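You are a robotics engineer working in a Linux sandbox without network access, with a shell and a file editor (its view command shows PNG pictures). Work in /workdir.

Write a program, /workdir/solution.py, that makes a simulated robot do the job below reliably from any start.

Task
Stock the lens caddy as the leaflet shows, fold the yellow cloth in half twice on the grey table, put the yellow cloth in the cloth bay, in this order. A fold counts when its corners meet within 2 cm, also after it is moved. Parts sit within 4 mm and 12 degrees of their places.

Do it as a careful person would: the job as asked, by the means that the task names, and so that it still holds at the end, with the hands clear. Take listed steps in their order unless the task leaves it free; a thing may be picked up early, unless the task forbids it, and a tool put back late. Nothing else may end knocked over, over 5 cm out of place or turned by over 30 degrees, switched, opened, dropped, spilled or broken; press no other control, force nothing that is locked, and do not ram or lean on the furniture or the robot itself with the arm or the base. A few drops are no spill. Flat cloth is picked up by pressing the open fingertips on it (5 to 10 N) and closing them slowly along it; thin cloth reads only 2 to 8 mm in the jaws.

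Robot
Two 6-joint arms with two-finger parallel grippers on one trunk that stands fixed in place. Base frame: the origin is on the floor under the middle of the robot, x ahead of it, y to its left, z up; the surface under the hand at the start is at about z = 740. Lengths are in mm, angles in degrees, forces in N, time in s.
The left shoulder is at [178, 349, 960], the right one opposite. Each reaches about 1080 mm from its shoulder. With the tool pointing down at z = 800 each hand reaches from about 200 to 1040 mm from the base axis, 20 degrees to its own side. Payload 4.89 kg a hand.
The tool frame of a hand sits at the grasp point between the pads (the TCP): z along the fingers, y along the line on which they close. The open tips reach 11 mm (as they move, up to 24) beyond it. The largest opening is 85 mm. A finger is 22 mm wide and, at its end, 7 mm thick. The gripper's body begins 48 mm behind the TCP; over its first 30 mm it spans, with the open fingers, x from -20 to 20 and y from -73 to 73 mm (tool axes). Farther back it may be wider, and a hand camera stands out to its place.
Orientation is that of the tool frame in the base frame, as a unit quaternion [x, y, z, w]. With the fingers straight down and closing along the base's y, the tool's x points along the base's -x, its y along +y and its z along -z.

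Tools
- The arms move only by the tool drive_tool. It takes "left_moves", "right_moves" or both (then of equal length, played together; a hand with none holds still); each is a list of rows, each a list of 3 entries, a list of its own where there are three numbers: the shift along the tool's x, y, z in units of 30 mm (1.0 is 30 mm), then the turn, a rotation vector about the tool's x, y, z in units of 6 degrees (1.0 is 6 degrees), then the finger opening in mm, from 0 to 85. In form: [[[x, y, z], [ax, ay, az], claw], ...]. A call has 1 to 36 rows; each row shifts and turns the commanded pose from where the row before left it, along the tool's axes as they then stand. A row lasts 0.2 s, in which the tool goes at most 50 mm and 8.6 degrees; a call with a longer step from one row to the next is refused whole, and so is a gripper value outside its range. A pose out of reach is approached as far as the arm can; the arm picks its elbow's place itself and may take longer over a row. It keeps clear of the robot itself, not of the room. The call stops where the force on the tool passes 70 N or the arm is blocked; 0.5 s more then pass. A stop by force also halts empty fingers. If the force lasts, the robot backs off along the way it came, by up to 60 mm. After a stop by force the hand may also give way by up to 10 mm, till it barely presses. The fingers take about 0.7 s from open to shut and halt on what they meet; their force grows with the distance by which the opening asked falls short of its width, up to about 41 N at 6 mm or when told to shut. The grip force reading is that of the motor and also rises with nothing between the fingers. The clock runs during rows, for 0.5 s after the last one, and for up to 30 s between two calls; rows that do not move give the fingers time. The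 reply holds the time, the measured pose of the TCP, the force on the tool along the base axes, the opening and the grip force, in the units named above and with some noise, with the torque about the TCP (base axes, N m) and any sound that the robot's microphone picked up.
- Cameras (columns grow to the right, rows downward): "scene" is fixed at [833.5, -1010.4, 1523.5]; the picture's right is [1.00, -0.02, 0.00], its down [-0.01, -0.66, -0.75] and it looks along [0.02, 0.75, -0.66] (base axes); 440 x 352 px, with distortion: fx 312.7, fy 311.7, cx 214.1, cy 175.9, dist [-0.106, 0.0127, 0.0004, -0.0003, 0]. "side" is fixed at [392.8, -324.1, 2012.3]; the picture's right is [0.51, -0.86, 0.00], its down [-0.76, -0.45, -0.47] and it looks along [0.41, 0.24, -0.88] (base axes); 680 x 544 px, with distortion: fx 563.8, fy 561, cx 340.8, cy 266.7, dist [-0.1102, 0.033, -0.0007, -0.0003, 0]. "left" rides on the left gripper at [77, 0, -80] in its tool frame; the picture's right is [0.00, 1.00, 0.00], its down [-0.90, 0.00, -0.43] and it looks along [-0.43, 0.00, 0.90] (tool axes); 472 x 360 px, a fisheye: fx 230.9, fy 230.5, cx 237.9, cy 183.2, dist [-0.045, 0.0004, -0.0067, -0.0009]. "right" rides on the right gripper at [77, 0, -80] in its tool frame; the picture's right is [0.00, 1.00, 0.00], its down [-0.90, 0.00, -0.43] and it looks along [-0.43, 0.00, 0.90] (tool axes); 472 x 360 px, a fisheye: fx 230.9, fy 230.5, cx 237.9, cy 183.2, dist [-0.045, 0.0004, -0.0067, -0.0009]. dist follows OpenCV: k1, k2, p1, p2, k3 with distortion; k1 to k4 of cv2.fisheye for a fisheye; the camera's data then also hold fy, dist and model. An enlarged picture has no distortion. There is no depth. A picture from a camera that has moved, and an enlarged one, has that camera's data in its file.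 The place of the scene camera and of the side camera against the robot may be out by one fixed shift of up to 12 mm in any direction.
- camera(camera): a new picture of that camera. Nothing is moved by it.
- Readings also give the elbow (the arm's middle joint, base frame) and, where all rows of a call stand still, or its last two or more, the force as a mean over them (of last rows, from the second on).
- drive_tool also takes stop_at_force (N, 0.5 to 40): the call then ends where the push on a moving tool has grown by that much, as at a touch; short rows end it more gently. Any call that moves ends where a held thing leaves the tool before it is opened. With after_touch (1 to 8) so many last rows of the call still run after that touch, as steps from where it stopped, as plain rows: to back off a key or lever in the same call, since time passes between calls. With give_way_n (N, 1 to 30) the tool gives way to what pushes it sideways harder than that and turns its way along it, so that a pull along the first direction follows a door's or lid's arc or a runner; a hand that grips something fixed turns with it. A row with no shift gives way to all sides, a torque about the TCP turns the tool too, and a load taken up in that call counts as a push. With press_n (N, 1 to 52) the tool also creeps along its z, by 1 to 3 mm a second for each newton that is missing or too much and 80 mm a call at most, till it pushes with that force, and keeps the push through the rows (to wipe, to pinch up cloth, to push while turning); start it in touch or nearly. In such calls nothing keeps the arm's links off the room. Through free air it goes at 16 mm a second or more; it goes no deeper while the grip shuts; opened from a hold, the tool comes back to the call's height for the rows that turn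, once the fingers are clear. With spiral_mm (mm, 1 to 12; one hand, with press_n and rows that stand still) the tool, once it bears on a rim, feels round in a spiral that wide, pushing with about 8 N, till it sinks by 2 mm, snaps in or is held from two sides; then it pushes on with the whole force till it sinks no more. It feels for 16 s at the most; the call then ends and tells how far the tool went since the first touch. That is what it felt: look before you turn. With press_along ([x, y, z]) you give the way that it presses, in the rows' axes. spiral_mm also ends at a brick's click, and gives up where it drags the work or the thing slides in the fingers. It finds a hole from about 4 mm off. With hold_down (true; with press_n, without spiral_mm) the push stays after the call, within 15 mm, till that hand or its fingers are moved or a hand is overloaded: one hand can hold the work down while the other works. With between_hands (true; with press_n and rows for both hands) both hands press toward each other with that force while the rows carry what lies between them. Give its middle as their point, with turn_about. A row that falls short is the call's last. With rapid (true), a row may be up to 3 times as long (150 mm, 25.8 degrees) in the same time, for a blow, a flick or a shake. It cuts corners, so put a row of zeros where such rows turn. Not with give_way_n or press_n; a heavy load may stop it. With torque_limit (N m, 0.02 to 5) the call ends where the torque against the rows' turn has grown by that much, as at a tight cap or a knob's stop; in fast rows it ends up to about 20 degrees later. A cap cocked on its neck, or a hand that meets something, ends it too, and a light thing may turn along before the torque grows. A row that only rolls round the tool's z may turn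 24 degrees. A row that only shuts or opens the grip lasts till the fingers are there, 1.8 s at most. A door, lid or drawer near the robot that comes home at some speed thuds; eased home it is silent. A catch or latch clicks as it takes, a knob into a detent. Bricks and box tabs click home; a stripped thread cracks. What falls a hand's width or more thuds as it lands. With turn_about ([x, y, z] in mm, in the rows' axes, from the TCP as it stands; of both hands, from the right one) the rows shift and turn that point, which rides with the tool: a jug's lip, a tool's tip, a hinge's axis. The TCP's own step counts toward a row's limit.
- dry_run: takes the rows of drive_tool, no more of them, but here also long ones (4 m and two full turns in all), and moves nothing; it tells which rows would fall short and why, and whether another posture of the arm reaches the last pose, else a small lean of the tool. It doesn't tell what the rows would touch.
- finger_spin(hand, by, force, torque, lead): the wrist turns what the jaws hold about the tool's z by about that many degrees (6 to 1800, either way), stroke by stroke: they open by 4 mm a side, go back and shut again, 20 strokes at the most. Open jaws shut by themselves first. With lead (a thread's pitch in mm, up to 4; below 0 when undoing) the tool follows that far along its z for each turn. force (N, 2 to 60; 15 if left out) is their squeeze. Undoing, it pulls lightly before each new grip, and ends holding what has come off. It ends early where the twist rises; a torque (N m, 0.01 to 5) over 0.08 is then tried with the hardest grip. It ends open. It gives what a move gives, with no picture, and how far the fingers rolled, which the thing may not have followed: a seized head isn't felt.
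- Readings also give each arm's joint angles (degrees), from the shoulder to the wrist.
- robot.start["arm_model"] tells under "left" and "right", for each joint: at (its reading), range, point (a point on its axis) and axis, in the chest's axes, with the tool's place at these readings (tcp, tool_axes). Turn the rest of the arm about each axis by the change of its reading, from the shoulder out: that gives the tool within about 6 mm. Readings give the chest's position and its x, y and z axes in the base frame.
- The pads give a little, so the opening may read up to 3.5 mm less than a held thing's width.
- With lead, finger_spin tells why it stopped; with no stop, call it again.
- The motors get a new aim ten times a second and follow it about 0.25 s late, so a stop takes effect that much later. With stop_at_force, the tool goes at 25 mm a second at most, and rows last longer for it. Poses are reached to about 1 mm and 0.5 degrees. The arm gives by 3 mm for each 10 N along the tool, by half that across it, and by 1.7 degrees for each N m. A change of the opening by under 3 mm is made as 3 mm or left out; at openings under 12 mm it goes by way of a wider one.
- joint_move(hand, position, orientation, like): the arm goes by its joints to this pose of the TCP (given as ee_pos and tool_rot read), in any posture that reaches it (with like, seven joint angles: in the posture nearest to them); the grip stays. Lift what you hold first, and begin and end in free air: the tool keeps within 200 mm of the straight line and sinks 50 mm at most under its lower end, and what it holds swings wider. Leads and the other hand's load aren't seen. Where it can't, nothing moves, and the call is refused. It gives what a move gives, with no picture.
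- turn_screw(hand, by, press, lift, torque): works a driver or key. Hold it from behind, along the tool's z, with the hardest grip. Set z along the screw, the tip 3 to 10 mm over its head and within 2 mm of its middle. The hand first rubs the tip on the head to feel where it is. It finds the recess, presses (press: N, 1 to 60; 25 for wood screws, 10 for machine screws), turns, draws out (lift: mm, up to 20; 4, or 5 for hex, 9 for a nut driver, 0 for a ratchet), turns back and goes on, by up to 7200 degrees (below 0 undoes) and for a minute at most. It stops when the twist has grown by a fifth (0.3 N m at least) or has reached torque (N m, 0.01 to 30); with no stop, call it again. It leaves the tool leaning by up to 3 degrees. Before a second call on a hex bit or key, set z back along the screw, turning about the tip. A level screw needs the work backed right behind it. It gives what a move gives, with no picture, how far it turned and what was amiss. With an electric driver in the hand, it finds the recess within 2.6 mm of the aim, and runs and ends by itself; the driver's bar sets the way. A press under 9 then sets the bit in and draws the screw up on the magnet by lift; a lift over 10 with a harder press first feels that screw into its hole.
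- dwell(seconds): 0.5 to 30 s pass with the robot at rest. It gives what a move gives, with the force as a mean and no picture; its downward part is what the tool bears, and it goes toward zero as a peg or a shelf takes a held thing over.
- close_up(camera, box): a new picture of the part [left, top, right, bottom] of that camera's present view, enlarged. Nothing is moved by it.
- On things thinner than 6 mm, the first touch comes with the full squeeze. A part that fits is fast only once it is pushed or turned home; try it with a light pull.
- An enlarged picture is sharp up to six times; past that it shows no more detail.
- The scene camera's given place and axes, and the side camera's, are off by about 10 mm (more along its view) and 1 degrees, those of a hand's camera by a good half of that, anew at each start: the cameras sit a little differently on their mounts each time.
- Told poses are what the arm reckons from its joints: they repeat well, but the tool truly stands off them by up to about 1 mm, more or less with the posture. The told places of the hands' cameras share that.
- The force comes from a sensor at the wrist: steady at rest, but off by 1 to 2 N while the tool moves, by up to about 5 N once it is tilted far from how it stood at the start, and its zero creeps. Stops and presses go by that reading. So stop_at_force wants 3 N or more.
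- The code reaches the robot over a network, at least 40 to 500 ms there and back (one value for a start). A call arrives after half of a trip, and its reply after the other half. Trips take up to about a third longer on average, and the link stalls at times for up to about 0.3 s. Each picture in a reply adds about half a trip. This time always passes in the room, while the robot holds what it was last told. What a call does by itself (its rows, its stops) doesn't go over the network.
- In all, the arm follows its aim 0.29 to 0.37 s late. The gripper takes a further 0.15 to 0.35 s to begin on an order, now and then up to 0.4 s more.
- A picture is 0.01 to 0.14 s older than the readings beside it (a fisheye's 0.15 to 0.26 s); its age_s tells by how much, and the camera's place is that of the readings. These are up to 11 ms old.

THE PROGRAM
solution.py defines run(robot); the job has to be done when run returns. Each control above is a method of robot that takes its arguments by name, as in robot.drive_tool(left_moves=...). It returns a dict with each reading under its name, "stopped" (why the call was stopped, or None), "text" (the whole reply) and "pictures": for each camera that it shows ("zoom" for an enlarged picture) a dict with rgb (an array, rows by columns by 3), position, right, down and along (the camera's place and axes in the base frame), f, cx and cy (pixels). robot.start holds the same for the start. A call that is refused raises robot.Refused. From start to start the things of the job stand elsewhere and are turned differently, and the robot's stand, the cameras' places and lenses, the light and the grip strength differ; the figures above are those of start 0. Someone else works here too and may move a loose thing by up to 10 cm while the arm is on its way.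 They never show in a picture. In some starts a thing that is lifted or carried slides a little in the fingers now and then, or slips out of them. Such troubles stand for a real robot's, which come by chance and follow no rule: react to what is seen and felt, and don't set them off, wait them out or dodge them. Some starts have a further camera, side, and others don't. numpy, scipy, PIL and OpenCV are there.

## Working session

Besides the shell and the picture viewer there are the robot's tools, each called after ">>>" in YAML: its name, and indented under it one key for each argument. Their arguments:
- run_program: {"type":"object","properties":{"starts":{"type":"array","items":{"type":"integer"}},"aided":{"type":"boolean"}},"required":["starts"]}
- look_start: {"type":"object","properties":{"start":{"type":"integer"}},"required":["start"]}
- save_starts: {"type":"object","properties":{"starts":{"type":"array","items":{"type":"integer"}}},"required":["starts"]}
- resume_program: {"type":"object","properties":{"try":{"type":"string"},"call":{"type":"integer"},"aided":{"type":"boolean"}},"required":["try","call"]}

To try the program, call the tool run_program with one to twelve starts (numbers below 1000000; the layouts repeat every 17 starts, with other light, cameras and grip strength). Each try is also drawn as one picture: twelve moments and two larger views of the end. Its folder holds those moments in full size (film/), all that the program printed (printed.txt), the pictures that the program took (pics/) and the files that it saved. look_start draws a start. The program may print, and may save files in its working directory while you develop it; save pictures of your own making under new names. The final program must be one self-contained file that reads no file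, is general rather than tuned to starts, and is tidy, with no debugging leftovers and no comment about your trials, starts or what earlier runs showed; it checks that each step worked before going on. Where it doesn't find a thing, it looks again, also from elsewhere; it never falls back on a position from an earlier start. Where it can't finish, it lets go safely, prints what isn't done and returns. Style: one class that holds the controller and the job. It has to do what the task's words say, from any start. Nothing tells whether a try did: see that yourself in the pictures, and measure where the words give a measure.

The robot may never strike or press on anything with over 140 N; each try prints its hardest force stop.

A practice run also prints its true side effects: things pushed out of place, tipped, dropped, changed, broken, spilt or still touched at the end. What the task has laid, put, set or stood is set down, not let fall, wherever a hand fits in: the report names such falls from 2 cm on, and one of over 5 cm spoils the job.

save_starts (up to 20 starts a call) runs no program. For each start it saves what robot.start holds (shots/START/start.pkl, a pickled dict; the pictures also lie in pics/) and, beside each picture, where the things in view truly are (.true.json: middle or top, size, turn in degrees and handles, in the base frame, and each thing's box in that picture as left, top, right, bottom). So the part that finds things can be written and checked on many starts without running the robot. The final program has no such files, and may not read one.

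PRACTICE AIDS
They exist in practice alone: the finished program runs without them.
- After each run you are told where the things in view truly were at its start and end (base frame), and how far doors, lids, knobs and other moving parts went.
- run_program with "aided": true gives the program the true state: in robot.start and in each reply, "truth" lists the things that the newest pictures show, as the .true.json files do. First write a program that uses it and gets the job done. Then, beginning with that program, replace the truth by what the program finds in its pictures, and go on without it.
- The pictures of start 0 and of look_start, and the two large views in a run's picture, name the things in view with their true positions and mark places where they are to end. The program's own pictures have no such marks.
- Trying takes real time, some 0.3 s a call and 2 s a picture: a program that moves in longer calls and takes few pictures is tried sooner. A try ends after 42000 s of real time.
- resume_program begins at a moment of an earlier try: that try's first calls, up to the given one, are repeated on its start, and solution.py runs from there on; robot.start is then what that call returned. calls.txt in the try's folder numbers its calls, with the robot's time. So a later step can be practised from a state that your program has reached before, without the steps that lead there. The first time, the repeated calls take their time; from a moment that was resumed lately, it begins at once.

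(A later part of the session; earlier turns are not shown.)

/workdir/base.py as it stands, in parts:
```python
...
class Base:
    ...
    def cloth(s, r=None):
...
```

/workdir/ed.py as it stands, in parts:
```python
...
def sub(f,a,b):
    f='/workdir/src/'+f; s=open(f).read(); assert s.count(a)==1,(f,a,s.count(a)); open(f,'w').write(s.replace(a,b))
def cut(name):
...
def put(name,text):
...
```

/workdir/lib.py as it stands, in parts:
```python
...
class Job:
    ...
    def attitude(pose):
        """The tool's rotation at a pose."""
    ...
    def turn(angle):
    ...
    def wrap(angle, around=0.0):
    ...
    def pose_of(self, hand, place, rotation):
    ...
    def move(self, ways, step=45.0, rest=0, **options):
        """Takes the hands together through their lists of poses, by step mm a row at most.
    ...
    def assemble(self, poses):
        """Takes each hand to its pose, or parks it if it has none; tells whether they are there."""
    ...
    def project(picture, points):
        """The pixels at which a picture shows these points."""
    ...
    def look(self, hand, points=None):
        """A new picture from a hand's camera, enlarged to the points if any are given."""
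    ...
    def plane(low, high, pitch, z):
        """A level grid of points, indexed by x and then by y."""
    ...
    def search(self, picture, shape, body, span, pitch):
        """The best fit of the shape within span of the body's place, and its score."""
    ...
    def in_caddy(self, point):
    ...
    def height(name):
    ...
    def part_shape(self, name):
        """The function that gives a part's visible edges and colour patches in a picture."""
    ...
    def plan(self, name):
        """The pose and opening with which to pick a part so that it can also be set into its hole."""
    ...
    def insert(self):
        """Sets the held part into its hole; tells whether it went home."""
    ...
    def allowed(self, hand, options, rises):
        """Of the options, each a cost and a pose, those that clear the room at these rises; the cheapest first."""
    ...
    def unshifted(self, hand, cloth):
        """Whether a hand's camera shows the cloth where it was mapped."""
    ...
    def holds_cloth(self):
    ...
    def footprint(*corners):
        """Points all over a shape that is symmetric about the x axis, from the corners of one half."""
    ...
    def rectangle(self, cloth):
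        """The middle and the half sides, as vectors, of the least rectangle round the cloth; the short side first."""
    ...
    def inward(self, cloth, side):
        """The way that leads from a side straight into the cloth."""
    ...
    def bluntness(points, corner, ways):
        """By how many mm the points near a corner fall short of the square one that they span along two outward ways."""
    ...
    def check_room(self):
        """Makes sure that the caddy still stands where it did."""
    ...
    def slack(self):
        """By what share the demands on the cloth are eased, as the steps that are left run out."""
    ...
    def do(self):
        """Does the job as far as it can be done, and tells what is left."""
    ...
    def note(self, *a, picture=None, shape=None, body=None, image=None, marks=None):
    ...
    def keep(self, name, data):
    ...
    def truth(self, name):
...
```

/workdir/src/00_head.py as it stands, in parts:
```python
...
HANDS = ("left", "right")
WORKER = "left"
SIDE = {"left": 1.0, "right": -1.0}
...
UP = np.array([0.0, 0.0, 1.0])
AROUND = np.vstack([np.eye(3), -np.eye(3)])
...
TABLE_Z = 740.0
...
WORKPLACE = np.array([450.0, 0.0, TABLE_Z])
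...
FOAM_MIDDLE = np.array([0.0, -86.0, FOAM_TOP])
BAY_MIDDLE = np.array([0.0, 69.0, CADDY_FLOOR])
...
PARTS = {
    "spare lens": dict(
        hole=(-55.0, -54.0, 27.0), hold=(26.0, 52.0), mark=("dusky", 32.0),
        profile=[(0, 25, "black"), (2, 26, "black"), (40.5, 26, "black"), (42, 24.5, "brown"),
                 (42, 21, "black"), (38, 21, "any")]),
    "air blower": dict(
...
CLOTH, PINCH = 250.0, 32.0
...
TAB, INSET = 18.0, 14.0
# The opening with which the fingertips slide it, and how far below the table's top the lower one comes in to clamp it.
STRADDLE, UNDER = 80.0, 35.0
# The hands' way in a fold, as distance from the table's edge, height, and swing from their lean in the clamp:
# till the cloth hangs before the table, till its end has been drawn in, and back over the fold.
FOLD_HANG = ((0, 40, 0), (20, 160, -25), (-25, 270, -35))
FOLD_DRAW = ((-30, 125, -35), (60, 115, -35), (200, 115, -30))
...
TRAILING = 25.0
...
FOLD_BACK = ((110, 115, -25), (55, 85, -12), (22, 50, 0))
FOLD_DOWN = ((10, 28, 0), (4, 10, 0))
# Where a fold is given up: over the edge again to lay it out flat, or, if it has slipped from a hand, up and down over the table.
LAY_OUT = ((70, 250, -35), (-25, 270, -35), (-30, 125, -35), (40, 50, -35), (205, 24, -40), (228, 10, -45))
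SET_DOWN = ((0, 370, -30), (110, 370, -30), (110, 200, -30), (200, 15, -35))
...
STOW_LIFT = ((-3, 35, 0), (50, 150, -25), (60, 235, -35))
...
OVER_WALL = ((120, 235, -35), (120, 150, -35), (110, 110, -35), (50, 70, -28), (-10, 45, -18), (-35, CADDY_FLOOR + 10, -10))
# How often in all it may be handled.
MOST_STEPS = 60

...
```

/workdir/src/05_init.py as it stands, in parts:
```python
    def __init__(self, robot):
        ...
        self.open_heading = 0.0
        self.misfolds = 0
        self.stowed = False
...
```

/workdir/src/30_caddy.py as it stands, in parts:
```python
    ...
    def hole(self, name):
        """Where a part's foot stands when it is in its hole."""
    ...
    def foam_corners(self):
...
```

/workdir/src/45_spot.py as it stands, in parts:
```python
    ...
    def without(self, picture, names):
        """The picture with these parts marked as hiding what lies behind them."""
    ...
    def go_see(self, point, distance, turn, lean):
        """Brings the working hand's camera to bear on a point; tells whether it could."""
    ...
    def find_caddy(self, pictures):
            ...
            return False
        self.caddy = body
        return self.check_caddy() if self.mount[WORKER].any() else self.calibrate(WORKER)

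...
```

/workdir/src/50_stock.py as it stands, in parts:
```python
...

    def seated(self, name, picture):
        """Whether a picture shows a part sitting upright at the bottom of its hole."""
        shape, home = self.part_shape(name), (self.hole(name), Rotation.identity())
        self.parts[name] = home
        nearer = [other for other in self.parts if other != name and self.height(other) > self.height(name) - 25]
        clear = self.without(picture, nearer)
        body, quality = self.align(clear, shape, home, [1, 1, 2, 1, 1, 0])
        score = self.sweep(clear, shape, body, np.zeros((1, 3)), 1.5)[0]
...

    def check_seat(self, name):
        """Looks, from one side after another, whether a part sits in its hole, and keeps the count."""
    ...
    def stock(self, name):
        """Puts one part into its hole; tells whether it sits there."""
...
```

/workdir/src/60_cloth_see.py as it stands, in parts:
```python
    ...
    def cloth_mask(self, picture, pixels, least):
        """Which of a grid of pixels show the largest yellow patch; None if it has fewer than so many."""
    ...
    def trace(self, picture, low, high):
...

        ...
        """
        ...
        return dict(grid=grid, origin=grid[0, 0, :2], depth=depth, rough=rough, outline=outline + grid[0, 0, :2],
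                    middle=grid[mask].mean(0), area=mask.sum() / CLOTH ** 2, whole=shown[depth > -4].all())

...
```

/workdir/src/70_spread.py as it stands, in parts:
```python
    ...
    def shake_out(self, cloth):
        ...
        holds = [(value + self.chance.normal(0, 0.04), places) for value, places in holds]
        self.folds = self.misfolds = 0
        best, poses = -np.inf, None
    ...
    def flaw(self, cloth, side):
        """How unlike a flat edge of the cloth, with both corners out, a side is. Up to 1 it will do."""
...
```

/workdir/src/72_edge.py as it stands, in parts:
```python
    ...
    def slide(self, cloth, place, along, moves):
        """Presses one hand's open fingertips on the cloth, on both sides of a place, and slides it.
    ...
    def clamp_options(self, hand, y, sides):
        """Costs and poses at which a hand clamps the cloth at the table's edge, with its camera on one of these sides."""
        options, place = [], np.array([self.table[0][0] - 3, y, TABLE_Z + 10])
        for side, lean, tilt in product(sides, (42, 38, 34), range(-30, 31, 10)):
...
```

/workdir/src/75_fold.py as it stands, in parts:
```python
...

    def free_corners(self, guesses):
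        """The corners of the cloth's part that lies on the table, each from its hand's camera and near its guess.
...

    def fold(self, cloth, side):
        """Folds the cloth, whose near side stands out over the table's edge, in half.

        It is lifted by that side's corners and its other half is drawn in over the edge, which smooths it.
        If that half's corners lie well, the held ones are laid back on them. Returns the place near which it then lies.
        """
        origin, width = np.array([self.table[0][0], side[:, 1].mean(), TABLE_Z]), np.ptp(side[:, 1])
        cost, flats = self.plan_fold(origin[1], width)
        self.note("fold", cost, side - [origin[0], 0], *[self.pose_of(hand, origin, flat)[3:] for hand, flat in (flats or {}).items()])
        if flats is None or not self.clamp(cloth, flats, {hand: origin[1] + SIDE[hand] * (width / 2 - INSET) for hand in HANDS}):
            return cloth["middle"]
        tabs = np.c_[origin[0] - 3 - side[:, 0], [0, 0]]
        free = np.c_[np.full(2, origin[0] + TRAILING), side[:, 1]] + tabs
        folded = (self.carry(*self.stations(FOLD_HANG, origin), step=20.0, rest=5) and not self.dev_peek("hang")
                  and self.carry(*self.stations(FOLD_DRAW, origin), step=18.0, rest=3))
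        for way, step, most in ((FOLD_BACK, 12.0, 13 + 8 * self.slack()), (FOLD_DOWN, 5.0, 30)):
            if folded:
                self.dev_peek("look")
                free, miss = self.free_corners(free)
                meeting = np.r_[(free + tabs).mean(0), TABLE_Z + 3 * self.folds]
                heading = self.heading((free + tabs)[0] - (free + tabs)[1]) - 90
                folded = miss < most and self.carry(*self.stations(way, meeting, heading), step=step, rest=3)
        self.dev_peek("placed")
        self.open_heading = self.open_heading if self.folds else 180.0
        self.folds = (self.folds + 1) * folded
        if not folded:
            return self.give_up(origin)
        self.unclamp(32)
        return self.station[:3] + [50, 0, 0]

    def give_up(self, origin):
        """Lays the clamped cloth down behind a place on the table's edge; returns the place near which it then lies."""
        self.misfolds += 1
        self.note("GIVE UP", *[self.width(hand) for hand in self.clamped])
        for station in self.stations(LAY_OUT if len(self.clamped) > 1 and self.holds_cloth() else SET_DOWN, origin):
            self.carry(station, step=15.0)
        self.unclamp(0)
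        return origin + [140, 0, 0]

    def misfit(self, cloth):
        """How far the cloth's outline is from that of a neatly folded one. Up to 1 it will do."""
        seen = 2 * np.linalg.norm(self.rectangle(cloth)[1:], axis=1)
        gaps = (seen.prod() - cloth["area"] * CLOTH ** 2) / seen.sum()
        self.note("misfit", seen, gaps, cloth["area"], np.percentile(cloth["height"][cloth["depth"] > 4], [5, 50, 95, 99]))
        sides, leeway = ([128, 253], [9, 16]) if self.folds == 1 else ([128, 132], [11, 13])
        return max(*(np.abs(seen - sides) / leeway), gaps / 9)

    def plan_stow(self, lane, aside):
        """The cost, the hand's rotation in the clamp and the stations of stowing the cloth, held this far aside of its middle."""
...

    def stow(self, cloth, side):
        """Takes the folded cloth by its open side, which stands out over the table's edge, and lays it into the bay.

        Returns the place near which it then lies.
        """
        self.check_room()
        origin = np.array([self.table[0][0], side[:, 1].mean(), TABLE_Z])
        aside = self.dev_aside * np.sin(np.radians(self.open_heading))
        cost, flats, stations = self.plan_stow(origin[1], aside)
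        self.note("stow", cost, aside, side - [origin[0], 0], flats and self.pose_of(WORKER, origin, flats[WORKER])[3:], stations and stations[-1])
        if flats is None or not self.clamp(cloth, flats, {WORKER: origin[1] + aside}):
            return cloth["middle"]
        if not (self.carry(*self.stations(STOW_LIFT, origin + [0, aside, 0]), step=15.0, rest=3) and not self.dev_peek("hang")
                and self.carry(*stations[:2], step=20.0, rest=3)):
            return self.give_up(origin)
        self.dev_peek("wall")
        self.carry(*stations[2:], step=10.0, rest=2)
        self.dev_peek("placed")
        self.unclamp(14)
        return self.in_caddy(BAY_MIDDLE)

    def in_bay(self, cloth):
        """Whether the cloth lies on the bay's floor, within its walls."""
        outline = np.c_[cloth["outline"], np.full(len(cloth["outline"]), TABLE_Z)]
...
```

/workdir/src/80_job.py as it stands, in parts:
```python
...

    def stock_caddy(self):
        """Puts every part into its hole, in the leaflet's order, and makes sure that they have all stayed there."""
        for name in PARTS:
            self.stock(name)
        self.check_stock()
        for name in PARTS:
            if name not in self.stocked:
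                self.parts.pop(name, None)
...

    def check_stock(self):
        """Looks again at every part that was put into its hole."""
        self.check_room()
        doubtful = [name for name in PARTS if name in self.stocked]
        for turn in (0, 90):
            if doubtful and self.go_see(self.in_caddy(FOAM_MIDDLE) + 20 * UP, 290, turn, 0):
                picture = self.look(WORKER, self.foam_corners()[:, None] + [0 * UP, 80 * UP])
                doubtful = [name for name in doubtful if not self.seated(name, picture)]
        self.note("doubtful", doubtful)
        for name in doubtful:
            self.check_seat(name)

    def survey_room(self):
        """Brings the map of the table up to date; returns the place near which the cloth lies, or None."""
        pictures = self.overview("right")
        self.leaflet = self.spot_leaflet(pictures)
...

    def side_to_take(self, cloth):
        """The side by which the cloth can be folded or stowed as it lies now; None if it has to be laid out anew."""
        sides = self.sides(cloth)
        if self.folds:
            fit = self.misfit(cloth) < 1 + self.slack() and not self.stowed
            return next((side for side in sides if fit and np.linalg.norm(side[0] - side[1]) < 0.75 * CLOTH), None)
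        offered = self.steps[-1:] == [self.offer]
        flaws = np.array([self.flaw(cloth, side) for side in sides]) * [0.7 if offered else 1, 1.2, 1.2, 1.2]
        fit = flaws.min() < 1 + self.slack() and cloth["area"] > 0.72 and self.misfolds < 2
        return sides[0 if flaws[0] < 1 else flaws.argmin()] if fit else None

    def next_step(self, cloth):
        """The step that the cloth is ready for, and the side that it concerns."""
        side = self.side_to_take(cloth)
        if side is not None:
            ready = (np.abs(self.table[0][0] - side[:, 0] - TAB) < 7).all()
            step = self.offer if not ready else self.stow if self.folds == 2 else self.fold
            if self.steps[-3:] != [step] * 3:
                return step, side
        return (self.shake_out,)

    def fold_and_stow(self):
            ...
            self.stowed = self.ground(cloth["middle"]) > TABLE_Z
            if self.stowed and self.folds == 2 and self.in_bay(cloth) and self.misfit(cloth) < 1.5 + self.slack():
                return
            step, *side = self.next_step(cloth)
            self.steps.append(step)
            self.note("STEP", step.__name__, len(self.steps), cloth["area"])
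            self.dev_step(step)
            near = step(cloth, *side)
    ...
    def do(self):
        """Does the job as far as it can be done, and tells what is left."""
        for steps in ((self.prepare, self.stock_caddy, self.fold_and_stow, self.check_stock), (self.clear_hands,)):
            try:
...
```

View /tmp/a.png

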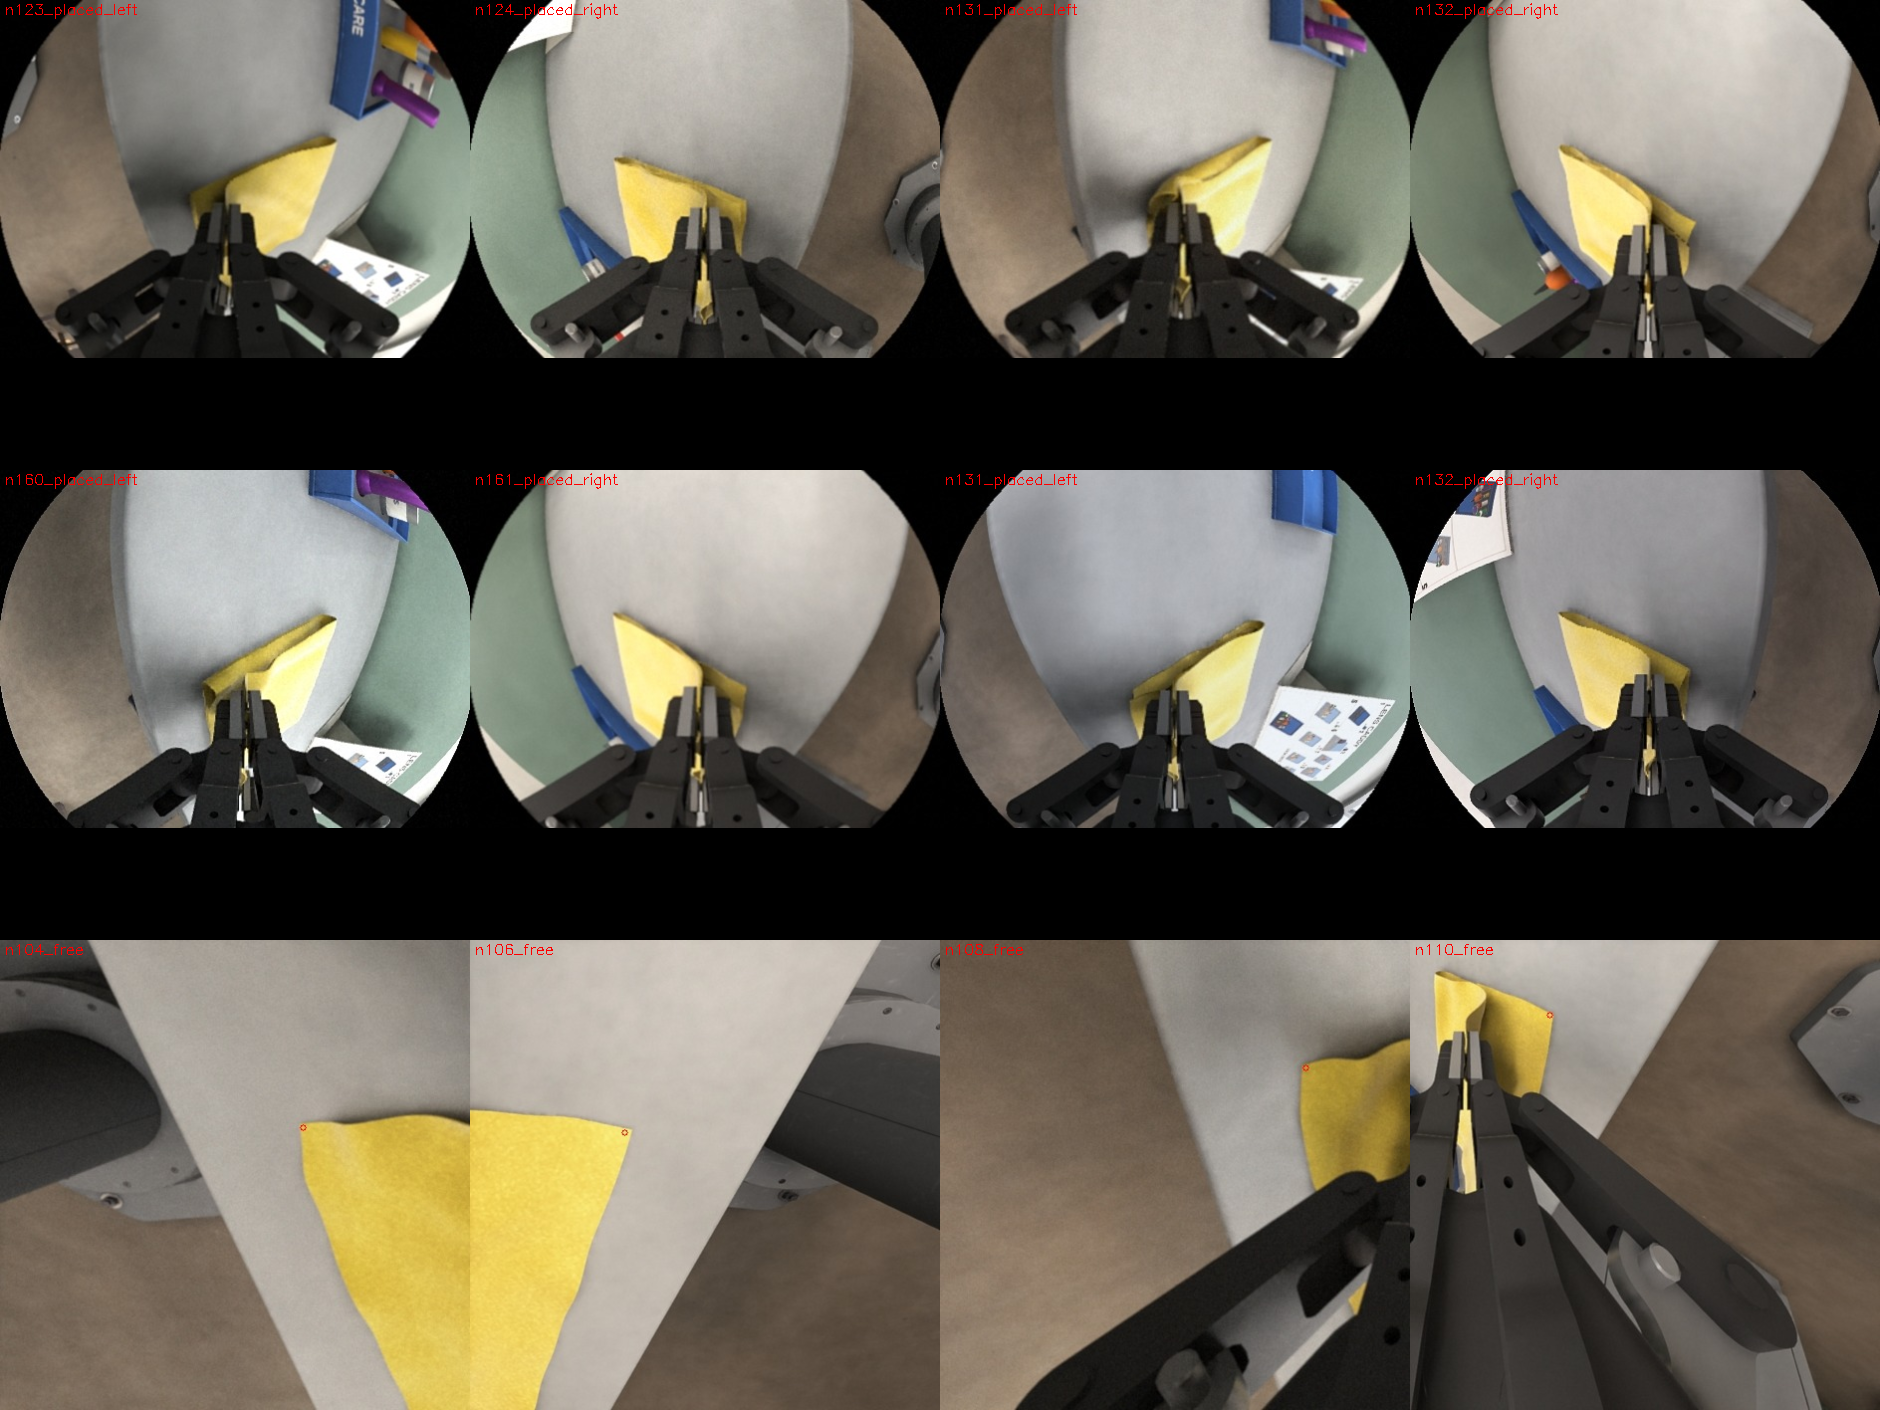

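```bash
cd /workdir && cp -r src src_old_0320 && cat > /tmp/p1.py <<'E'
import sys; sys.path.insert(0,'/workdir')
from ed import *
# ---- eye in the map
sub('60_cloth_see.py','''middle=grid[mask].mean(0), area=mask.sum() / CLOTH ** 2, whole=shown[depth > -4].all())''',
'''middle=grid[mask].mean(0), area=mask.sum() / CLOTH ** 2, whole=shown[depth > -4].all(), eye=picture["eye"])''')

put('offer','''
    def draw_in(self, cloth, side):
        """Slides the cloth that hangs over the table's edge back onto it; returns the place near which it then lies."""
        place = cloth["middle"]
        end = place + [self.table[0][0] + 24 - cloth["outline"][:, 0].min(), 0, 0]
        return end if self.slide(cloth, place, side[0] - side[1], [(end, 0)]) else place

    def best_lane(self, cloth, side, shape):
        """The y at which a side of the cloth can best be taken at the table's edge.

        shape is the cloth's outline as it will lie, from the middle of that side.
        """
        width = CLOTH / (2 if self.folds else 1)
        shape = np.vstack([shape, self.footprint((TAB, width / 2 + 15), (CLOTH if self.folds < 2 else width, width / 2 + 15))])
        shape[:, 0] = np.maximum(shape[:, 0] - TAB, 40)
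        costs = {lane: abs(lane - cloth["middle"][1]) / 12 + 2 * max(0, 20 - self.leeway(shape + [self.table[0][0], lane, 0]).min())
                 for lane in range(-300, 41, 20)}
        best = np.inf, side[:, 1].mean()
        for lane in sorted(costs, key=costs.get):
            if costs[lane] < best[0] and (self.folds < 2 or best[0] == np.inf):
                best = min(best, (costs[lane] + (self.plan_fold(lane, width) if self.folds < 2 else self.plan_stow(lane))[0], lane))
        return best[1]

    def offer(self, cloth, side):
        """Slides the cloth till a side stands out over the table's edge, where the hands can best take it.

        Returns the place near which it then lies.
        """
        place, angle = cloth["middle"], -self.heading(self.inward(cloth, side))
        outline = np.insert(cloth["outline"][::12] - place[:2], 2, 0, axis=1)
        back = self.turn(angle).apply(np.r_[place[:2] - side.mean(0), 0])
        lane = self.best_lane(cloth, side, back + self.turn(angle).apply(outline))
        end = np.array([self.table[0][0] - TAB - (self.folds == 2), lane, TABLE_Z]) + back
        moves = [(end, angle)]
        if abs(angle) > 15:
            swept = np.vstack([self.turn(part).apply(outline) for part in np.linspace(0, angle, 8)])
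            spots = self.plane(self.table[0], self.table[1], 10.0, TABLE_Z).reshape(-1, 3)
            costs = (np.linalg.norm(spots - place, axis=1) + np.linalg.norm(spots - end, axis=1)) / 12
            spots, costs = spots[costs < costs.min() + 40], costs[costs < costs.min() + 40]
            spot = spots[np.argmin(costs + 2 * np.maximum(0, 8 - self.leeway(spots[:, None] + swept).min(1)))]
            moves = [(spot, 0), (spot, angle), *moves]
        _, short, long = self.rectangle(cloth)
        along = long if np.linalg.norm(long) > 1.4 * np.linalg.norm(short) else side[0] - side[1]
        if not self.slide(cloth, place, along, moves):
            return place
        self.open_heading += angle
        return end
''')

put('carry','''
    def route(self, flats, stations):
        """The costs and the poses of holding the clamped cloth on its way from the first station through the others."""
        for first, second in zip(stations, stations[1:]):
            count = 1 + int(max(abs(second[3] - first[3]) / 25, np.linalg.norm(second[:3] - first[:3]) / 170))
            for at in np.linspace(first, second, count + 1)[1:]:
                yield self.face_stance(flats, at[:3], *at[3:])

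    def carry(self, *stations, **options):
        """Takes the clamped cloth through stations of middle, heading and swing; tells whether it got there."""
        stations = [self.station, *(np.r_[(*station, self.station[5])] for station in stations)]
        ways = [poses for _, poses in self.route(self.clamped, stations)]
        if None in ways:
            self.note("NO FACE STANCE", stations)
            return False
        self.station = stations[-1]
        return not self.move({hand: [way[hand] for way in ways] for hand in self.clamped}, **options) and self.holds_cloth()
''')

put('clamp','''
    def at_edge(self, flats, lanes, *steps):
        """The open hands' ways, each at its y, through steps ahead of the table's edge and up from it."""
        return {hand: [self.face_pose(hand, flat, np.array([self.table[0][0] + ahead, lanes[hand], TABLE_Z + up]), opening=85.0)
                       for ahead, up in steps] for hand, flat in flats.items()}

    def approach(self, cloth, flats, lanes):
        """Brings the open hands before the cloth at the table's edge; tells whether it still lies there."""
        self.opening.update({hand: 85.0 for hand in flats})
        return (self.assemble({hand: way[0] for hand, way in self.at_edge(flats, lanes, (-35, 70)).items()})
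                and not self.move(self.at_edge(flats, lanes, (-35, 10)), step=25.0, rest=2)
                and all(self.unshifted(hand, cloth) for hand in flats))

    def clamp(self, flats, lanes):
        """Shuts the jaws across the cloth where it stands out over the table's edge.

        The lower finger comes up from below. Tells whether they hold it.
        """
        if (self.move(self.at_edge(flats, lanes, (-35, -UNDER), (-12, -UNDER)), step=12.0)
                or self.move(self.at_edge(flats, lanes, (-GAP, -UNDER)), step=4.0, rest=1, stop_at_force=6)
                or self.move(self.at_edge(flats, lanes, (-GAP, GAP)), step=5.0, rest=1, stop_at_force=6)):
            self.move(self.at_edge(flats, lanes, (-35, -UNDER), (-35, 70)), step=15.0)
            return False
        self.dev_peek("risen")
        self.clamped = flats
        self.station = np.r_[self.table[0][0] - GAP, np.mean(list(lanes.values())), TABLE_Z + GAP, 0, 0, np.ptp(list(lanes.values()))]
        self.work_jaws(np.r_[np.arange(77, 20, -8), 15, 9, np.zeros(7)])
        self.dev_peek("shut")
        self.note("clamped", self.folds, *[x for hand in flats for x in (hand, self.width(hand), self.now[hand + "_grip_force"], self.now[hand + "_force"])])
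        if not self.holds_cloth():
            self.unclamp(32)
        return bool(self.clamped)
''')
sub('72_edge.py','np.array([self.table[0][0] - 3, y, TABLE_Z + 10])','np.array([self.table[0][0] - GAP, y, TABLE_Z + 10])')
sub('00_head.py','''STRADDLE, UNDER = 80.0, 35.0
''','''STRADDLE, UNDER = 80.0, 35.0
# How far before and above the edge that fingertip stands as the jaws shut.
GAP = 3.0
''')
sub('00_head.py','''(40, 50, -35), (205, 24, -40), (228, 10, -45))''','''(40, 50, -35), (215, 24, -40), (240, 10, -45))''')

put('free_corners','''
    def corner_in_view(self, hand, guess, heading):
        """The cloth's corner near a guess, on the robot's side and the hand's, as that hand's camera shows it.

        Returns where it appears on the table, how blunt it is (without end if it isn't seen), and the camera's place.
        """
        ways = self.turn(heading).apply([[-1, 0, 0], [0, SIDE[hand], 0]])
        grid = np.r_[guess[:2], TABLE_Z + 2] + self.plane((-60, -80), (60, 50), 1.0, 0)[..., :2] @ ways
        picture = self.look(hand, grid[::20, ::20])
        mask = self.cloth_mask(picture, self.project(picture, grid), 300)
        self.keep("free", dict(p=picture, guess=guess, t=self.truth("yellow cloth")))
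        if mask is None:
            return grid[60, 80], np.inf, picture["eye"]
        points = grid[mask]
        reach = points @ ways.sum(0)
        corner = points[reach >= reach.max() - 2].mean(0)
        self.note("free", picture=picture, marks=corner)
        return corner, self.bluntness(points, corner, ways), picture["eye"]

    def tab_corners(self, cloth, side):
        """Where the corners of the side that stands out over the table's edge would be, if they didn't droop.

        The cloth's map and the hands' cameras show them from different directions.
        """
        corners = []
        for hand, mapped in zip(HANDS, side):
            seen, _, eye = self.corner_in_view(hand, mapped, 0)
            rays = np.array([np.r_[mapped, TABLE_Z + 2] - cloth["eye"], eye - seen])
            x, y, z = eye - np.linalg.lstsq(rays.T, eye - cloth["eye"], rcond=None)[0][1] * rays[1]
            out = self.table[0][0] - x
            corners.append([self.table[0][0] - np.sign(out) * np.hypot(out, min(0, z - TABLE_Z - 2)), y, TABLE_Z])
            self.note("tab", hand, out, z - TABLE_Z, y, mapped, seen)
        return np.array(corners)
''')

put('fold','''
    def fold(self, cloth, side):
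        """Folds the cloth, whose near side stands out over the table's edge, in half.

        It is lifted by that side's corners and its other half is drawn in over the edge, which smooths it.
        Returns the place near which it then lies.
        """
        def lanes(corners):
            return {hand: corner[1] - SIDE[hand] * INSET for hand, corner in zip(HANDS, corners)}

        origin = np.array([self.table[0][0], side[:, 1].mean(), TABLE_Z])
        cost, flats = self.plan_fold(origin[1], np.ptp(side[:, 1]))
        self.note("fold", cost, side - [origin[0], 0], *[self.pose_of(hand, origin, flat)[3:] for hand, flat in (flats or {}).items()])
        if flats is None or not self.approach(cloth, flats, lanes(side)):
            return cloth["middle"]
        corners = self.tab_corners(cloth, side)
        self.note("tabs", corners - [origin[0], 0, TABLE_Z])
        if np.abs(corners[:, :2] - [origin[0] - TAB, 0] - side * [0, 1]).max() > 10 or not self.clamp(flats, lanes(corners)):
            return cloth["middle"]
        origin[1] = self.station[1]
        if not (self.carry(*self.stations(FOLD_HANG, origin), step=20.0, rest=5) and not self.dev_peek("hang")
                and self.carry(*self.stations(FOLD_DRAW, origin), step=18.0, rest=3)
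                and self.bring_corners_together(corners - origin + [GAP, 0, 0])):
            return self.give_up(origin)
        self.dev_peek("placed")
        self.open_heading = self.open_heading + self.station[3] if self.folds else 180.0
        self.folds, self.misfolds = self.folds + 1, 0
        self.unclamp(32)
        return self.station[:3] + [50, 0, 0]

    def bring_corners_together(self, held):
        """Lays the held corners, given from the middle between the fingertips, back on those that lie on the table.

        Those shift as the cloth bends over, so they are looked at anew on the way. Tells whether they lay well.
        """
        free = np.array([self.table[0][0] + TRAILING, self.station[1], TABLE_Z]) + held * [-1, 1, 0]
        # Of a cloth that is folded once, only the corners on its open side are its own.
        shares = 0.5 + self.folds * np.sign(np.sin(np.radians(self.open_heading))) * np.array([0.5, -0.5])
        for way, step, most in ((FOLD_BACK, 12.0, 13), (FOLD_DOWN, 5.0, 20), (FOLD_DOWN[-1:], 3.0, 20)):
            self.dev_peek("look")
            seen, blunt, _ = zip(*(self.corner_in_view(hand, guess, self.station[3]) for hand, guess in zip(HANDS, free)))
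            shifts, free = seen - free, np.array(seen)
            self.dev_free(free[:, :2], blunt, shifts[:, :2])
            narrower = np.linalg.norm(held[0] - held[1]) - np.linalg.norm(free[0] - free[1])
            if max(*(blunt * (shares > 0) - 3 * self.folds), abs(narrower), shifts[:, 0].max() - 9) > most + 8 * self.slack():
                return False
            heading = self.heading(free[0] - free[1]) - self.heading(held[0] - held[1])
            meeting = shares @ (free - self.turn(heading).apply(held)) + [2 * self.folds, 0, 3 * self.folds - 2]
            if not self.carry(*self.stations(way, meeting, heading), step=step, rest=3):
                return False
        return True
''')
sub('75_fold.py','blunt * (shares > 0) - 3 * self.folds','np.array(blunt)[shares > 0] - 3 * self.folds')

put('misfit','''
    def misfit(self, cloth):
        """How far the cloth's outline is from that of a neatly folded one. Up to 1 it will do."""
        seen = 2 * np.linalg.norm(self.rectangle(cloth)[1:], axis=1)
        gaps = (seen.prod() - cloth["area"] * CLOTH ** 2) / seen.sum()
        self.note("misfit", seen, gaps, cloth["area"], np.percentile(cloth["height"][cloth["depth"] > 4], [5, 50, 95, 99]))
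        sides, leeway, most = ([129.5, 258], [6, 12], 8) if self.folds == 1 else ([130, 131], [7.5, 8], 5)
        return max(*(np.abs(seen - sides) / leeway), gaps / most)
''')

put('plan_stow','''
    def plan_stow(self, lane):
        """The cost of stowing the cloth that lies at this y, and how: the hand's rotation in the clamp, its y, and the stations.

        The cloth is held a little aside of its middle, towards its corners.
        """
        aside = 20 * np.sin(np.radians(self.open_heading))
        origin, plans = np.array([self.table[0][0], lane + aside, TABLE_Z]), []
        for hand in HANDS:
            for cost, pose, _ in islice(self.allowed(hand, self.clamp_options(hand, origin[1], (1, -1)), (0,)), 10):
                flats = {hand: self.attitude(pose)}
                for way in self.caddy[1].apply(AROUND[[0, 1, 3]]):
                    middle = self.in_caddy(BAY_MIDDLE * [1, 1, 0]) + aside * np.cross(UP, way)
                    stations = self.stations(STOW_LIFT, origin) + self.stations(OVER_WALL, middle, self.wrap(self.heading(way), -30))
                    plans.append((cost + 3 * self.face_stance(flats, *stations[-1], 0)[0], flats, stations))
        best = np.inf, None, None, None
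        for cost, flats, stations in sorted(plans, key=lambda plan: plan[0]):
            if cost < best[0] - 5:
                costs = [cost for cost, _ in self.route(flats, [np.r_[(*station, 0)] for station in stations])]
                best = min(best, (cost + np.mean(costs), flats, origin[1], stations), key=lambda plan: plan[0])
        return best
''')

put('stow','''
    def stow(self, cloth, side):
        """Takes the folded cloth by its open side, which stands out over the table's edge, and lays it into the bay.

        Returns the place near which it then lies.
        """
        self.check_room()
        cost, flats, lane, stations = self.plan_stow(side[:, 1].mean())
        self.note("stow", cost, lane, side - [self.table[0][0], 0], flats and [(h, self.pose_of(h, WORKPLACE, f)[3:]) for h, f in flats.items()], stations and stations[-1])
        if flats is None:
            return cloth["middle"]
        lanes = dict.fromkeys(flats, lane)
        if not (self.approach(cloth, flats, lanes) and self.clamp(flats, lanes)):
            return cloth["middle"]
        if not (self.carry(*stations[:3], step=15.0, rest=3) and not self.dev_peek("hang")
                and self.carry(*stations[3:5], step=20.0, rest=3)):
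            return self.give_up(np.array([self.table[0][0], lane, TABLE_Z]))
        self.dev_peek("wall")
        self.carry(*stations[5:], step=10.0, rest=2)
        self.dev_peek("placed")
        self.unclamp(14)
        return self.in_caddy(BAY_MIDDLE)
''')
E
python3 /tmp/p1.py && grep -n "open_heading" src/*.py
```

```text
src/05_init.py:36:        self.open_heading = 0.0
src/72_edge.py:102:        self.open_heading += angle
src/75_fold.py:70:        self.open_heading = self.open_heading + self.station[3] if self.folds else 180.0
src/75_fold.py:82:        shares = 0.5 + self.folds * np.sign(np.sin(np.radians(self.open_heading))) * np.array([0.5, -0.5])
src/75_fold.py:119:        aside = 20 * np.sin(np.radians(self.open_heading))
```

```bash
cd /workdir && cat > /tmp/p2.py <<'E'
import sys; sys.path.insert(0,'/workdir')
from ed import *
put('corner_in_view','''
    def corner_ways(self, hand, heading):
        """The ways out of the cloth's corner on the robot's side and a hand's, if the cloth lies along a heading."""
        return self.turn(heading).apply([[-1, 0, 0], [0, SIDE[hand], 0]])

    def see_corner(self, hand, guess, heading):
        """That corner near a guess, as the hand's camera shows it; or None.

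        Returns where on the table it appears, the cloth's points round it, and the camera's place.
        """
        ways = self.corner_ways(hand, heading)
        grid = np.r_[guess[:2], TABLE_Z + 2] + self.plane((-60, -80), (60, 50), 1.0, 0)[..., :2] @ ways
        picture = self.look(hand, grid[::20, ::20])
        mask = self.cloth_mask(picture, self.project(picture, grid), 300)
        self.keep("free", dict(p=picture, guess=guess, t=self.truth("yellow cloth")))
        if mask is None:
            return None
        reach = grid[mask] @ ways.sum(0)
        corner = grid[mask][reach >= reach.max() - 2].mean(0)
        self.note("free", picture=picture, marks=corner)
        return corner, grid[mask], picture["eye"]
''')
put('tab_corners','''
    def tab_corners(self, cloth, side):
        """Where the corners of the side that stands out over the table's edge would be if they didn't droop.

        The cloth's map and the hands' cameras show them from different directions. None if they can't be clamped.
        """
        edge, corners = self.table[0][0], []
        for hand, mapped in zip(HANDS, side):
            view = self.see_corner(hand, mapped, 0)
            if view is None:
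                return None
            rays = np.array([np.r_[mapped, TABLE_Z + 2] - cloth["eye"], view[2] - view[0]])
            x, y, z = view[2] - np.linalg.lstsq(rays.T, view[2] - cloth["eye"], rcond=None)[0][1] * rays[1]
            corners.append([edge - 1 - np.sign(edge - x) * np.hypot(edge - x, min(0, z - TABLE_Z - 2)), y, TABLE_Z])
            self.note("tab", hand, edge - x, z - TABLE_Z, y, mapped, view[0], "L", edge - corners[-1][0])
        corners = np.array(corners)
        return corners if np.abs([edge - TAB - 2 - corners[:, 0], side[:, 1] - corners[:, 1]]).max() < 11 else None
''')
sub('75_fold.py','''        if flats is None or not self.approach(cloth, flats, lanes(side)):
            return cloth["middle"]
        corners = self.tab_corners(cloth, side)
        self.note("tabs", corners - [origin[0], 0, TABLE_Z])
        if np.abs(corners[:, :2] - [origin[0] - TAB, 0] - side * [0, 1]).max() > 10 or not self.clamp(flats, lanes(corners)):
''','''        corners = self.tab_corners(cloth, side) if flats and self.approach(cloth, flats, lanes(side)) else None
        if corners is None or not self.clamp(flats, lanes(corners)):
''')
sub('75_fold.py','''self.folds, self.misfolds = self.folds + 1, 0''','''self.folds, self.tries = self.folds + 1, 0''')
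put('bring_corners_together','''
    def bring_corners_together(self, held):
        """Lays the held corners, given from the middle between the fingertips, back on those that lie on the table.

        Those shift as the cloth bends over, so they are looked at anew on the way. Tells whether they lay well.
        """
        free = np.array([self.table[0][0] + TRAILING, self.station[1], TABLE_Z]) + held * [-1, 1, 0]
        # A cloth that is folded once has its own corners only on its open side.
        shares = 0.5 + self.folds * np.sign(np.sin(np.radians(self.open_heading))) * np.array([0.5, -0.5])
        for way, step, most in ((FOLD_BACK, 12.0, 13), (FOLD_DOWN, 5.0, 20), (FOLD_DOWN[-1:], 3.0, 20)):
            self.dev_peek("look")
            views = [self.see_corner(hand, guess, self.station[3]) for hand, guess in zip(HANDS, free)]
            if None in views:
                return False
            guesses, free = free, np.array([corner for corner, _, _ in views])
            heading = self.heading(free[0] - free[1]) - self.heading(held[0] - held[1])
            flaws = [self.bluntness(points, corner, self.corner_ways(hand, heading))
                     for hand, share, (corner, points, _) in zip(HANDS, shares, views) if share]
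            flaws += [abs(np.linalg.norm(held[0] - held[1]) - np.linalg.norm(free[0] - free[1])), (free - guesses)[:, 0].max() - 9]
            self.dev_free(free[:, :2], flaws, (free - guesses)[:, :2])
            meeting = shares @ (free - self.turn(heading).apply(held)) + [2 * self.folds, 0, 3 * self.folds - 2]
            if max(flaws) > most + 8 * self.slack() or not self.carry(*self.stations(way, meeting, heading), step=step, rest=3):
                return False
        return True
''')
sub('75_fold.py','self.misfolds += 1','self.tries += 1')
sub('75_fold.py','''        if flats is None:
            return cloth["middle"]
        lanes = dict''','''        if flats is None or np.abs(self.table[0][0] - TAB - 2 - side[:, 0]).max() > 9:
            return cloth["middle"]
        lanes = dict''')
sub('70_spread.py','self.folds = self.misfolds = 0','self.folds = self.tries = 0')
sub('05_init.py','self.misfolds = 0','self.tries = 0')
put('side_to_take','''
    def side_to_take(self, cloth):
        """The side by which the cloth can be folded or stowed as it lies now; None if it has to be laid out anew."""
        sides = self.sides(cloth)
        if self.folds:
            fit = self.misfit(cloth) < 1 + self.slack() and not self.stowed
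            return min((side for side in sides if fit and np.linalg.norm(side[0] - side[1]) < 0.75 * CLOTH), default=None,
                       key=lambda side: abs(self.heading(self.inward(cloth, side))) / 20 + (self.folds == 1) * self.curl(cloth, side))
        offered = self.steps[-1:] == [self.offer]
        flaws = np.array([self.flaw(cloth, side) for side in sides]) * [0.7 if offered else 1, 1.2, 1.2, 1.2]
        fit = flaws.min() < 1 + self.slack() and cloth["area"] > 0.65
        return sides[0 if flaws[0] < 1 else flaws.argmin()] if fit else None
''')
put('next_step','''
    def next_step(self, cloth):
        """The step that the cloth is ready for, and the side that it concerns."""
        side, edge = self.side_to_take(cloth), self.table[0][0]
        if side is not None and self.steps[-1:] == [self.offer] and (side[:, 0] < edge).all():
            return self.stow if self.folds == 2 else self.fold, side
        if side is None or self.tries >= MOST_TRIES:
            return (self.shake_out,)
        return self.draw_in if cloth["outline"][:, 0].min() < edge + 2 else self.offer, side
''')
sub('80_job.py','''            self.steps.append(step)
''','''            self.steps.append(step)
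            self.tries += 1
''')
sub('80_job.py','self.misfit(cloth) < 1.5 + self.slack()','self.misfit(cloth) < 1.25 + self.slack()')
sub('00_head.py','''# How often in all it may be handled.
MOST_STEPS = 60''','''# How often it may be handled: in all, and for one fold before it is laid out anew.
MOST_STEPS, MOST_TRIES = 60, 6''')
s=open('/workdir/src/70_spread.py').read()
s+='''    def curl(self, cloth, side):
        """How high the folded cloth stands at that end of a side where its own corners lie."""
        corner = side[np.argmax(side @ self.turn(self.open_heading).apply(AROUND[0])[:2])]
        near = np.linalg.norm(cloth["grid"][..., :2] - corner, axis=-1) < 18
        return np.median(cloth["height"][near & (cloth["depth"] > 0)])

'''
open('/workdir/src/70_spread.py','w').write(s)

put('stock_caddy','''
    def stock_caddy(self):
        """Puts every part into its hole, in the leaflet's order."""
        for name in PARTS:
            if name not in self.stocked:
                self.stock(name)
''')
put('check_stock','''
    def check_stock(self):
        """Looks, from one side after another, whether every part has stayed in its hole, and puts back what hasn't."""
        self.check_room()
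        missing = list(PARTS)
        for turn in (0, 90, -90):
            if missing and self.go_see(self.in_caddy(FOAM_MIDDLE) + 20 * UP, 290, turn, 0):
                picture = self.look(WORKER, self.foam_corners()[:, None] + [0 * UP, 80 * UP])
                missing = [name for name in missing if not self.in_hole(name, picture)]
        self.note("doubtful", missing)
        for name in missing:
            if not self.check_seat(name):
                self.parts.pop(name, None)
        self.stock_caddy()
''')
sub('80_job.py','(self.prepare, self.stock_caddy, self.fold_and_stow, self.check_stock), (self.clear_hands,)','(self.prepare, self.stock_caddy, self.check_stock, self.fold_and_stow, self.check_stock),\n                      (self.clear_hands,)')
sub('50_stock.py','''    def seated(self, name, picture):
        """Whether a picture shows a part sitting upright at the bottom of its hole."""
        shape, home = self.part_shape(name), (self.hole(name), Rotation.identity())
        self.parts[name] = home
        nearer = [other for other in self.parts if other != name and self.height(other) > self.height(name) - 25]
        clear = self.without(picture, nearer)
''','''    def alone(self, name, picture):
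        """The picture with the other parts that could stand before this one marked as hiding it."""
        return self.without(picture, [other for other in self.parts if other != name and self.height(other) > self.height(name) - 25])

    def in_hole(self, name, picture):
        """Whether a picture shows a part standing at its hole."""
        score = self.search(self.alone(name, picture), self.part_shape(name), (self.hole(name), Rotation.identity()), 6, 2.0)[1]
        self.note("in hole", name, score)
        return score > 0.3

    def seated(self, name, picture):
        """Whether a picture shows a part sitting upright at the bottom of its hole."""
        shape, home = self.part_shape(name), (self.hole(name), Rotation.identity())
        self.parts[name] = home
        clear = self.alone(name, picture)
''')
sub('45_spot.py','''        self.caddy = body
        self.parts.update({name: (self.hole''','''        # The parts in a full caddy hide so much of it that a small shift says little.
        if len(self.stocked) < len(PARTS) or np.abs(self.foam_corners() - self.caddy_at(body)).max() > 4:
            self.caddy = body
        self.parts.update({name: (self.hole''')
E
python3 /tmp/p2.py; cat src/30_caddy.py | head -50; sed -n 255,320p src/50_stock.py
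```

```text
    # --------------------------------------------------------------- the caddy

    def in_caddy(self, point):
        return self.caddy[0] + self.caddy[1].apply(point)

    def hole(self, name):
        """Where a part's foot stands when it is in its hole."""
        return self.in_caddy([*PARTS[name]["hole"][:2], CADDY_FLOOR])

    def caddy_shape(self, picture, body):
        """The rims of the empty holes and the walls' upper edges."""
        points, tangents = [], []
        for name, part in PARTS.items():
            if name not in self.stocked:
                x, y, radius = part["hole"]
                angle = np.linspace(0, 2 * np.pi, 40, endpoint=False)
                ring = np.stack([np.cos(angle), np.sin(angle), 0 * angle], -1)
                points.append([x, y, FOAM_TOP] + radius * ring)
                tangents.append(np.cross(UP, ring))
        eye = body[1].inv().apply(picture["eye"] - body[0])
        for axis in (0, 1):
            for sign in (-1, 1):
                wall = np.zeros((int(CADDY_HALF[1 - axis] / 8), 3))
                wall[:, axis] = sign * CADDY_HALF[axis]
                wall[:, 1 - axis] = np.linspace(-0.95, 0.95, len(wall)) * CADDY_HALF[1 - axis]
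                wall[:, 2] = CADDY_TOP if sign * eye[axis] < CADDY_HALF[axis] else 0.5
                points.append(wall)
                tangents.append(np.tile(np.eye(3)[1 - axis], (len(wall), 1)))
        return np.concatenate(points), np.concatenate(tangents), {}

    def spot_caddy(self, pictures):
        """The caddy's rough place from its blue bay and dark foam, or None."""
        grid = self.plane(self.table[0] - 30, self.table[1] + 30, 5.0, TABLE_Z + 20)
        blue = [self.coloured(picture, "blue") | self.stowed & self.coloured(picture, "yellow") for picture in pictures]
        dark = [tint | (picture["hsv"][..., 2] < 0.62) for tint, picture in zip(blue, pictures)]
        blue, dark = (self.share(pictures, masks, grid)[0].astype(np.float32) for masks in (blue, dark))
        around = self.plane((-200, -200), (201, 201), 5.0, 0)
        best, most = None, 0.75
        for angle in range(0, 360, 3):
            local = self.turn(-angle).apply(around.reshape(-1, 3))[:, :2].reshape(*around.shape[:2], 2)
            outside = (np.abs(local) - CADDY_HALF).max(-1)
            bay, foam = (outside < 0) & (local[..., 1] > -15), (outside < 0) & (local[..., 1] < -15)
            rim = (outside > 4) & (outside < 20)
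            score = (cv2.filter2D(blue, -1, bay / bay.sum() - 0.5 * foam / foam.sum() - 0.5 * rim / rim.sum())
                     + cv2.filter2D(dark, -1, 0.7 * (foam / foam.sum() - rim / rim.sum())))
            if score.max() > most:
                most = score.max()
                best = grid.reshape(-1, 3)[score.argmax()] * [1, 1, 0] + TABLE_Z * UP, self.turn(angle)
        self.note("spot caddy", most)
        return best
        order = np.argsort(np.linalg.norm(places - here[:3], axis=1) / 20 - np.minimum(free, 85))
        options = [self.roomiest(name, lambda yaw: self.placing(place + radius * UP, yaw, tilt), PARTS[name]["hold"][1] + RELEASE)
                   for place in places[order[:24:3]]]
        pose = max(options, key=lambda option: min(option[0], 8))[1]
        self.travel(WORKER, self.raised(pose, CARRY), step=25.0, rest=2)
        if self.holds():
            self.fit_held(self.look(WORKER))
            pose = self.placing(self.carried()[0] * [1, 1, 0] + (TABLE_Z + radius) * UP, pose[3], tilt)
            self.lower(self.raised(pose, 12))
            self.lower(self.raised(pose, -12), 2.0)
        if self.holds():
            self.note("set down", name, self.carried()[0], self.tilt(self.carried()), self.pose(WORKER))
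            self.let_go()

    def take_fallen(self, name):
        """Takes a fallen part up in a way that lets the hand turn it upright; tells whether it is held."""
        body, (height, width) = self.parts[name], PARTS[name]["hold"]
        axis, points, plans = body[1].apply(UP), self.obstacles(name), []
        floor = self.surface(name, body)[:, 2].min() + 2.5
        for yaw in self.wrap(self.heading(axis) + np.arange(0, 360, 30), self.bearing(WORKER, body[0])):
            ahead, aside, up = self.turn(-yaw).apply(axis)
            swing = np.degrees(np.arctan2(ahead, up))
            swing -= 90 * np.sign(swing) * (abs(swing) > 125)
            for pitch, along, spare in product(range(-60, 61, 10), (8, 0, 16), (22, 12)):
                if abs(aside) < 0.1 and -66 < pitch + swing < 52:
                    pose = np.array([0, 0, 0, yaw, pitch, 0], float)
                    pose[:3] = body[0] + (height + along) * axis - self.attitude(pose).apply((self.tip_length(width) - 10) * UP)
                    lift = max(0.0, floor - self.corners(pose, width)[:32, 2].min())
                    room = self.room(self.raised(pose, lift), width + spare, points)
                    ease = min(room, spare / 2) - max(abs(pitch), abs(pitch + swing)) / 10 - abs(along - 8) / 8
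                    plans += [(ease, self.raised(pose, lift), width + spare)] if room >= 0 else []
        self.note("fallen plan", name, *max(plans, key=lambda plan: plan[0], default=[None]))
        if not plans:
            return False
        _, pose, self.opening[WORKER] = max(plans, key=lambda plan: plan[0])
        if self.travel(WORKER, self.raised(pose, CARRY)) or self.lower(pose) > 4:
            self.go(WORKER, self.raised(pose, CARRY))
            return False
        return self.take(name)

    def stock(self, name):
        """Puts one part into its hole; tells whether it sits there."""
        for attempt in range(10):
            self.slant = self.chance.uniform(-60, 60) * (attempt > 1)
            if attempt or name not in self.parts:
                self.opening[WORKER] = 85.0
                self.note("again", name, picture=self.look(WORKER))
                self.find_things()
            if name not in self.parts:
                if attempt > 1:
                    return False
            elif np.linalg.norm(self.parts[name][0] - self.hole(name)) < 6 and self.check_seat(name):
                return True
            elif self.tilt(self.parts[name]) > 8:
                self.take_fallen(name)
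            elif self.pick(name) and self.insert():
                self.let_go()
                if self.check_seat(name):
                    return True
            if self.holds():
                self.set_down()
        return False
```

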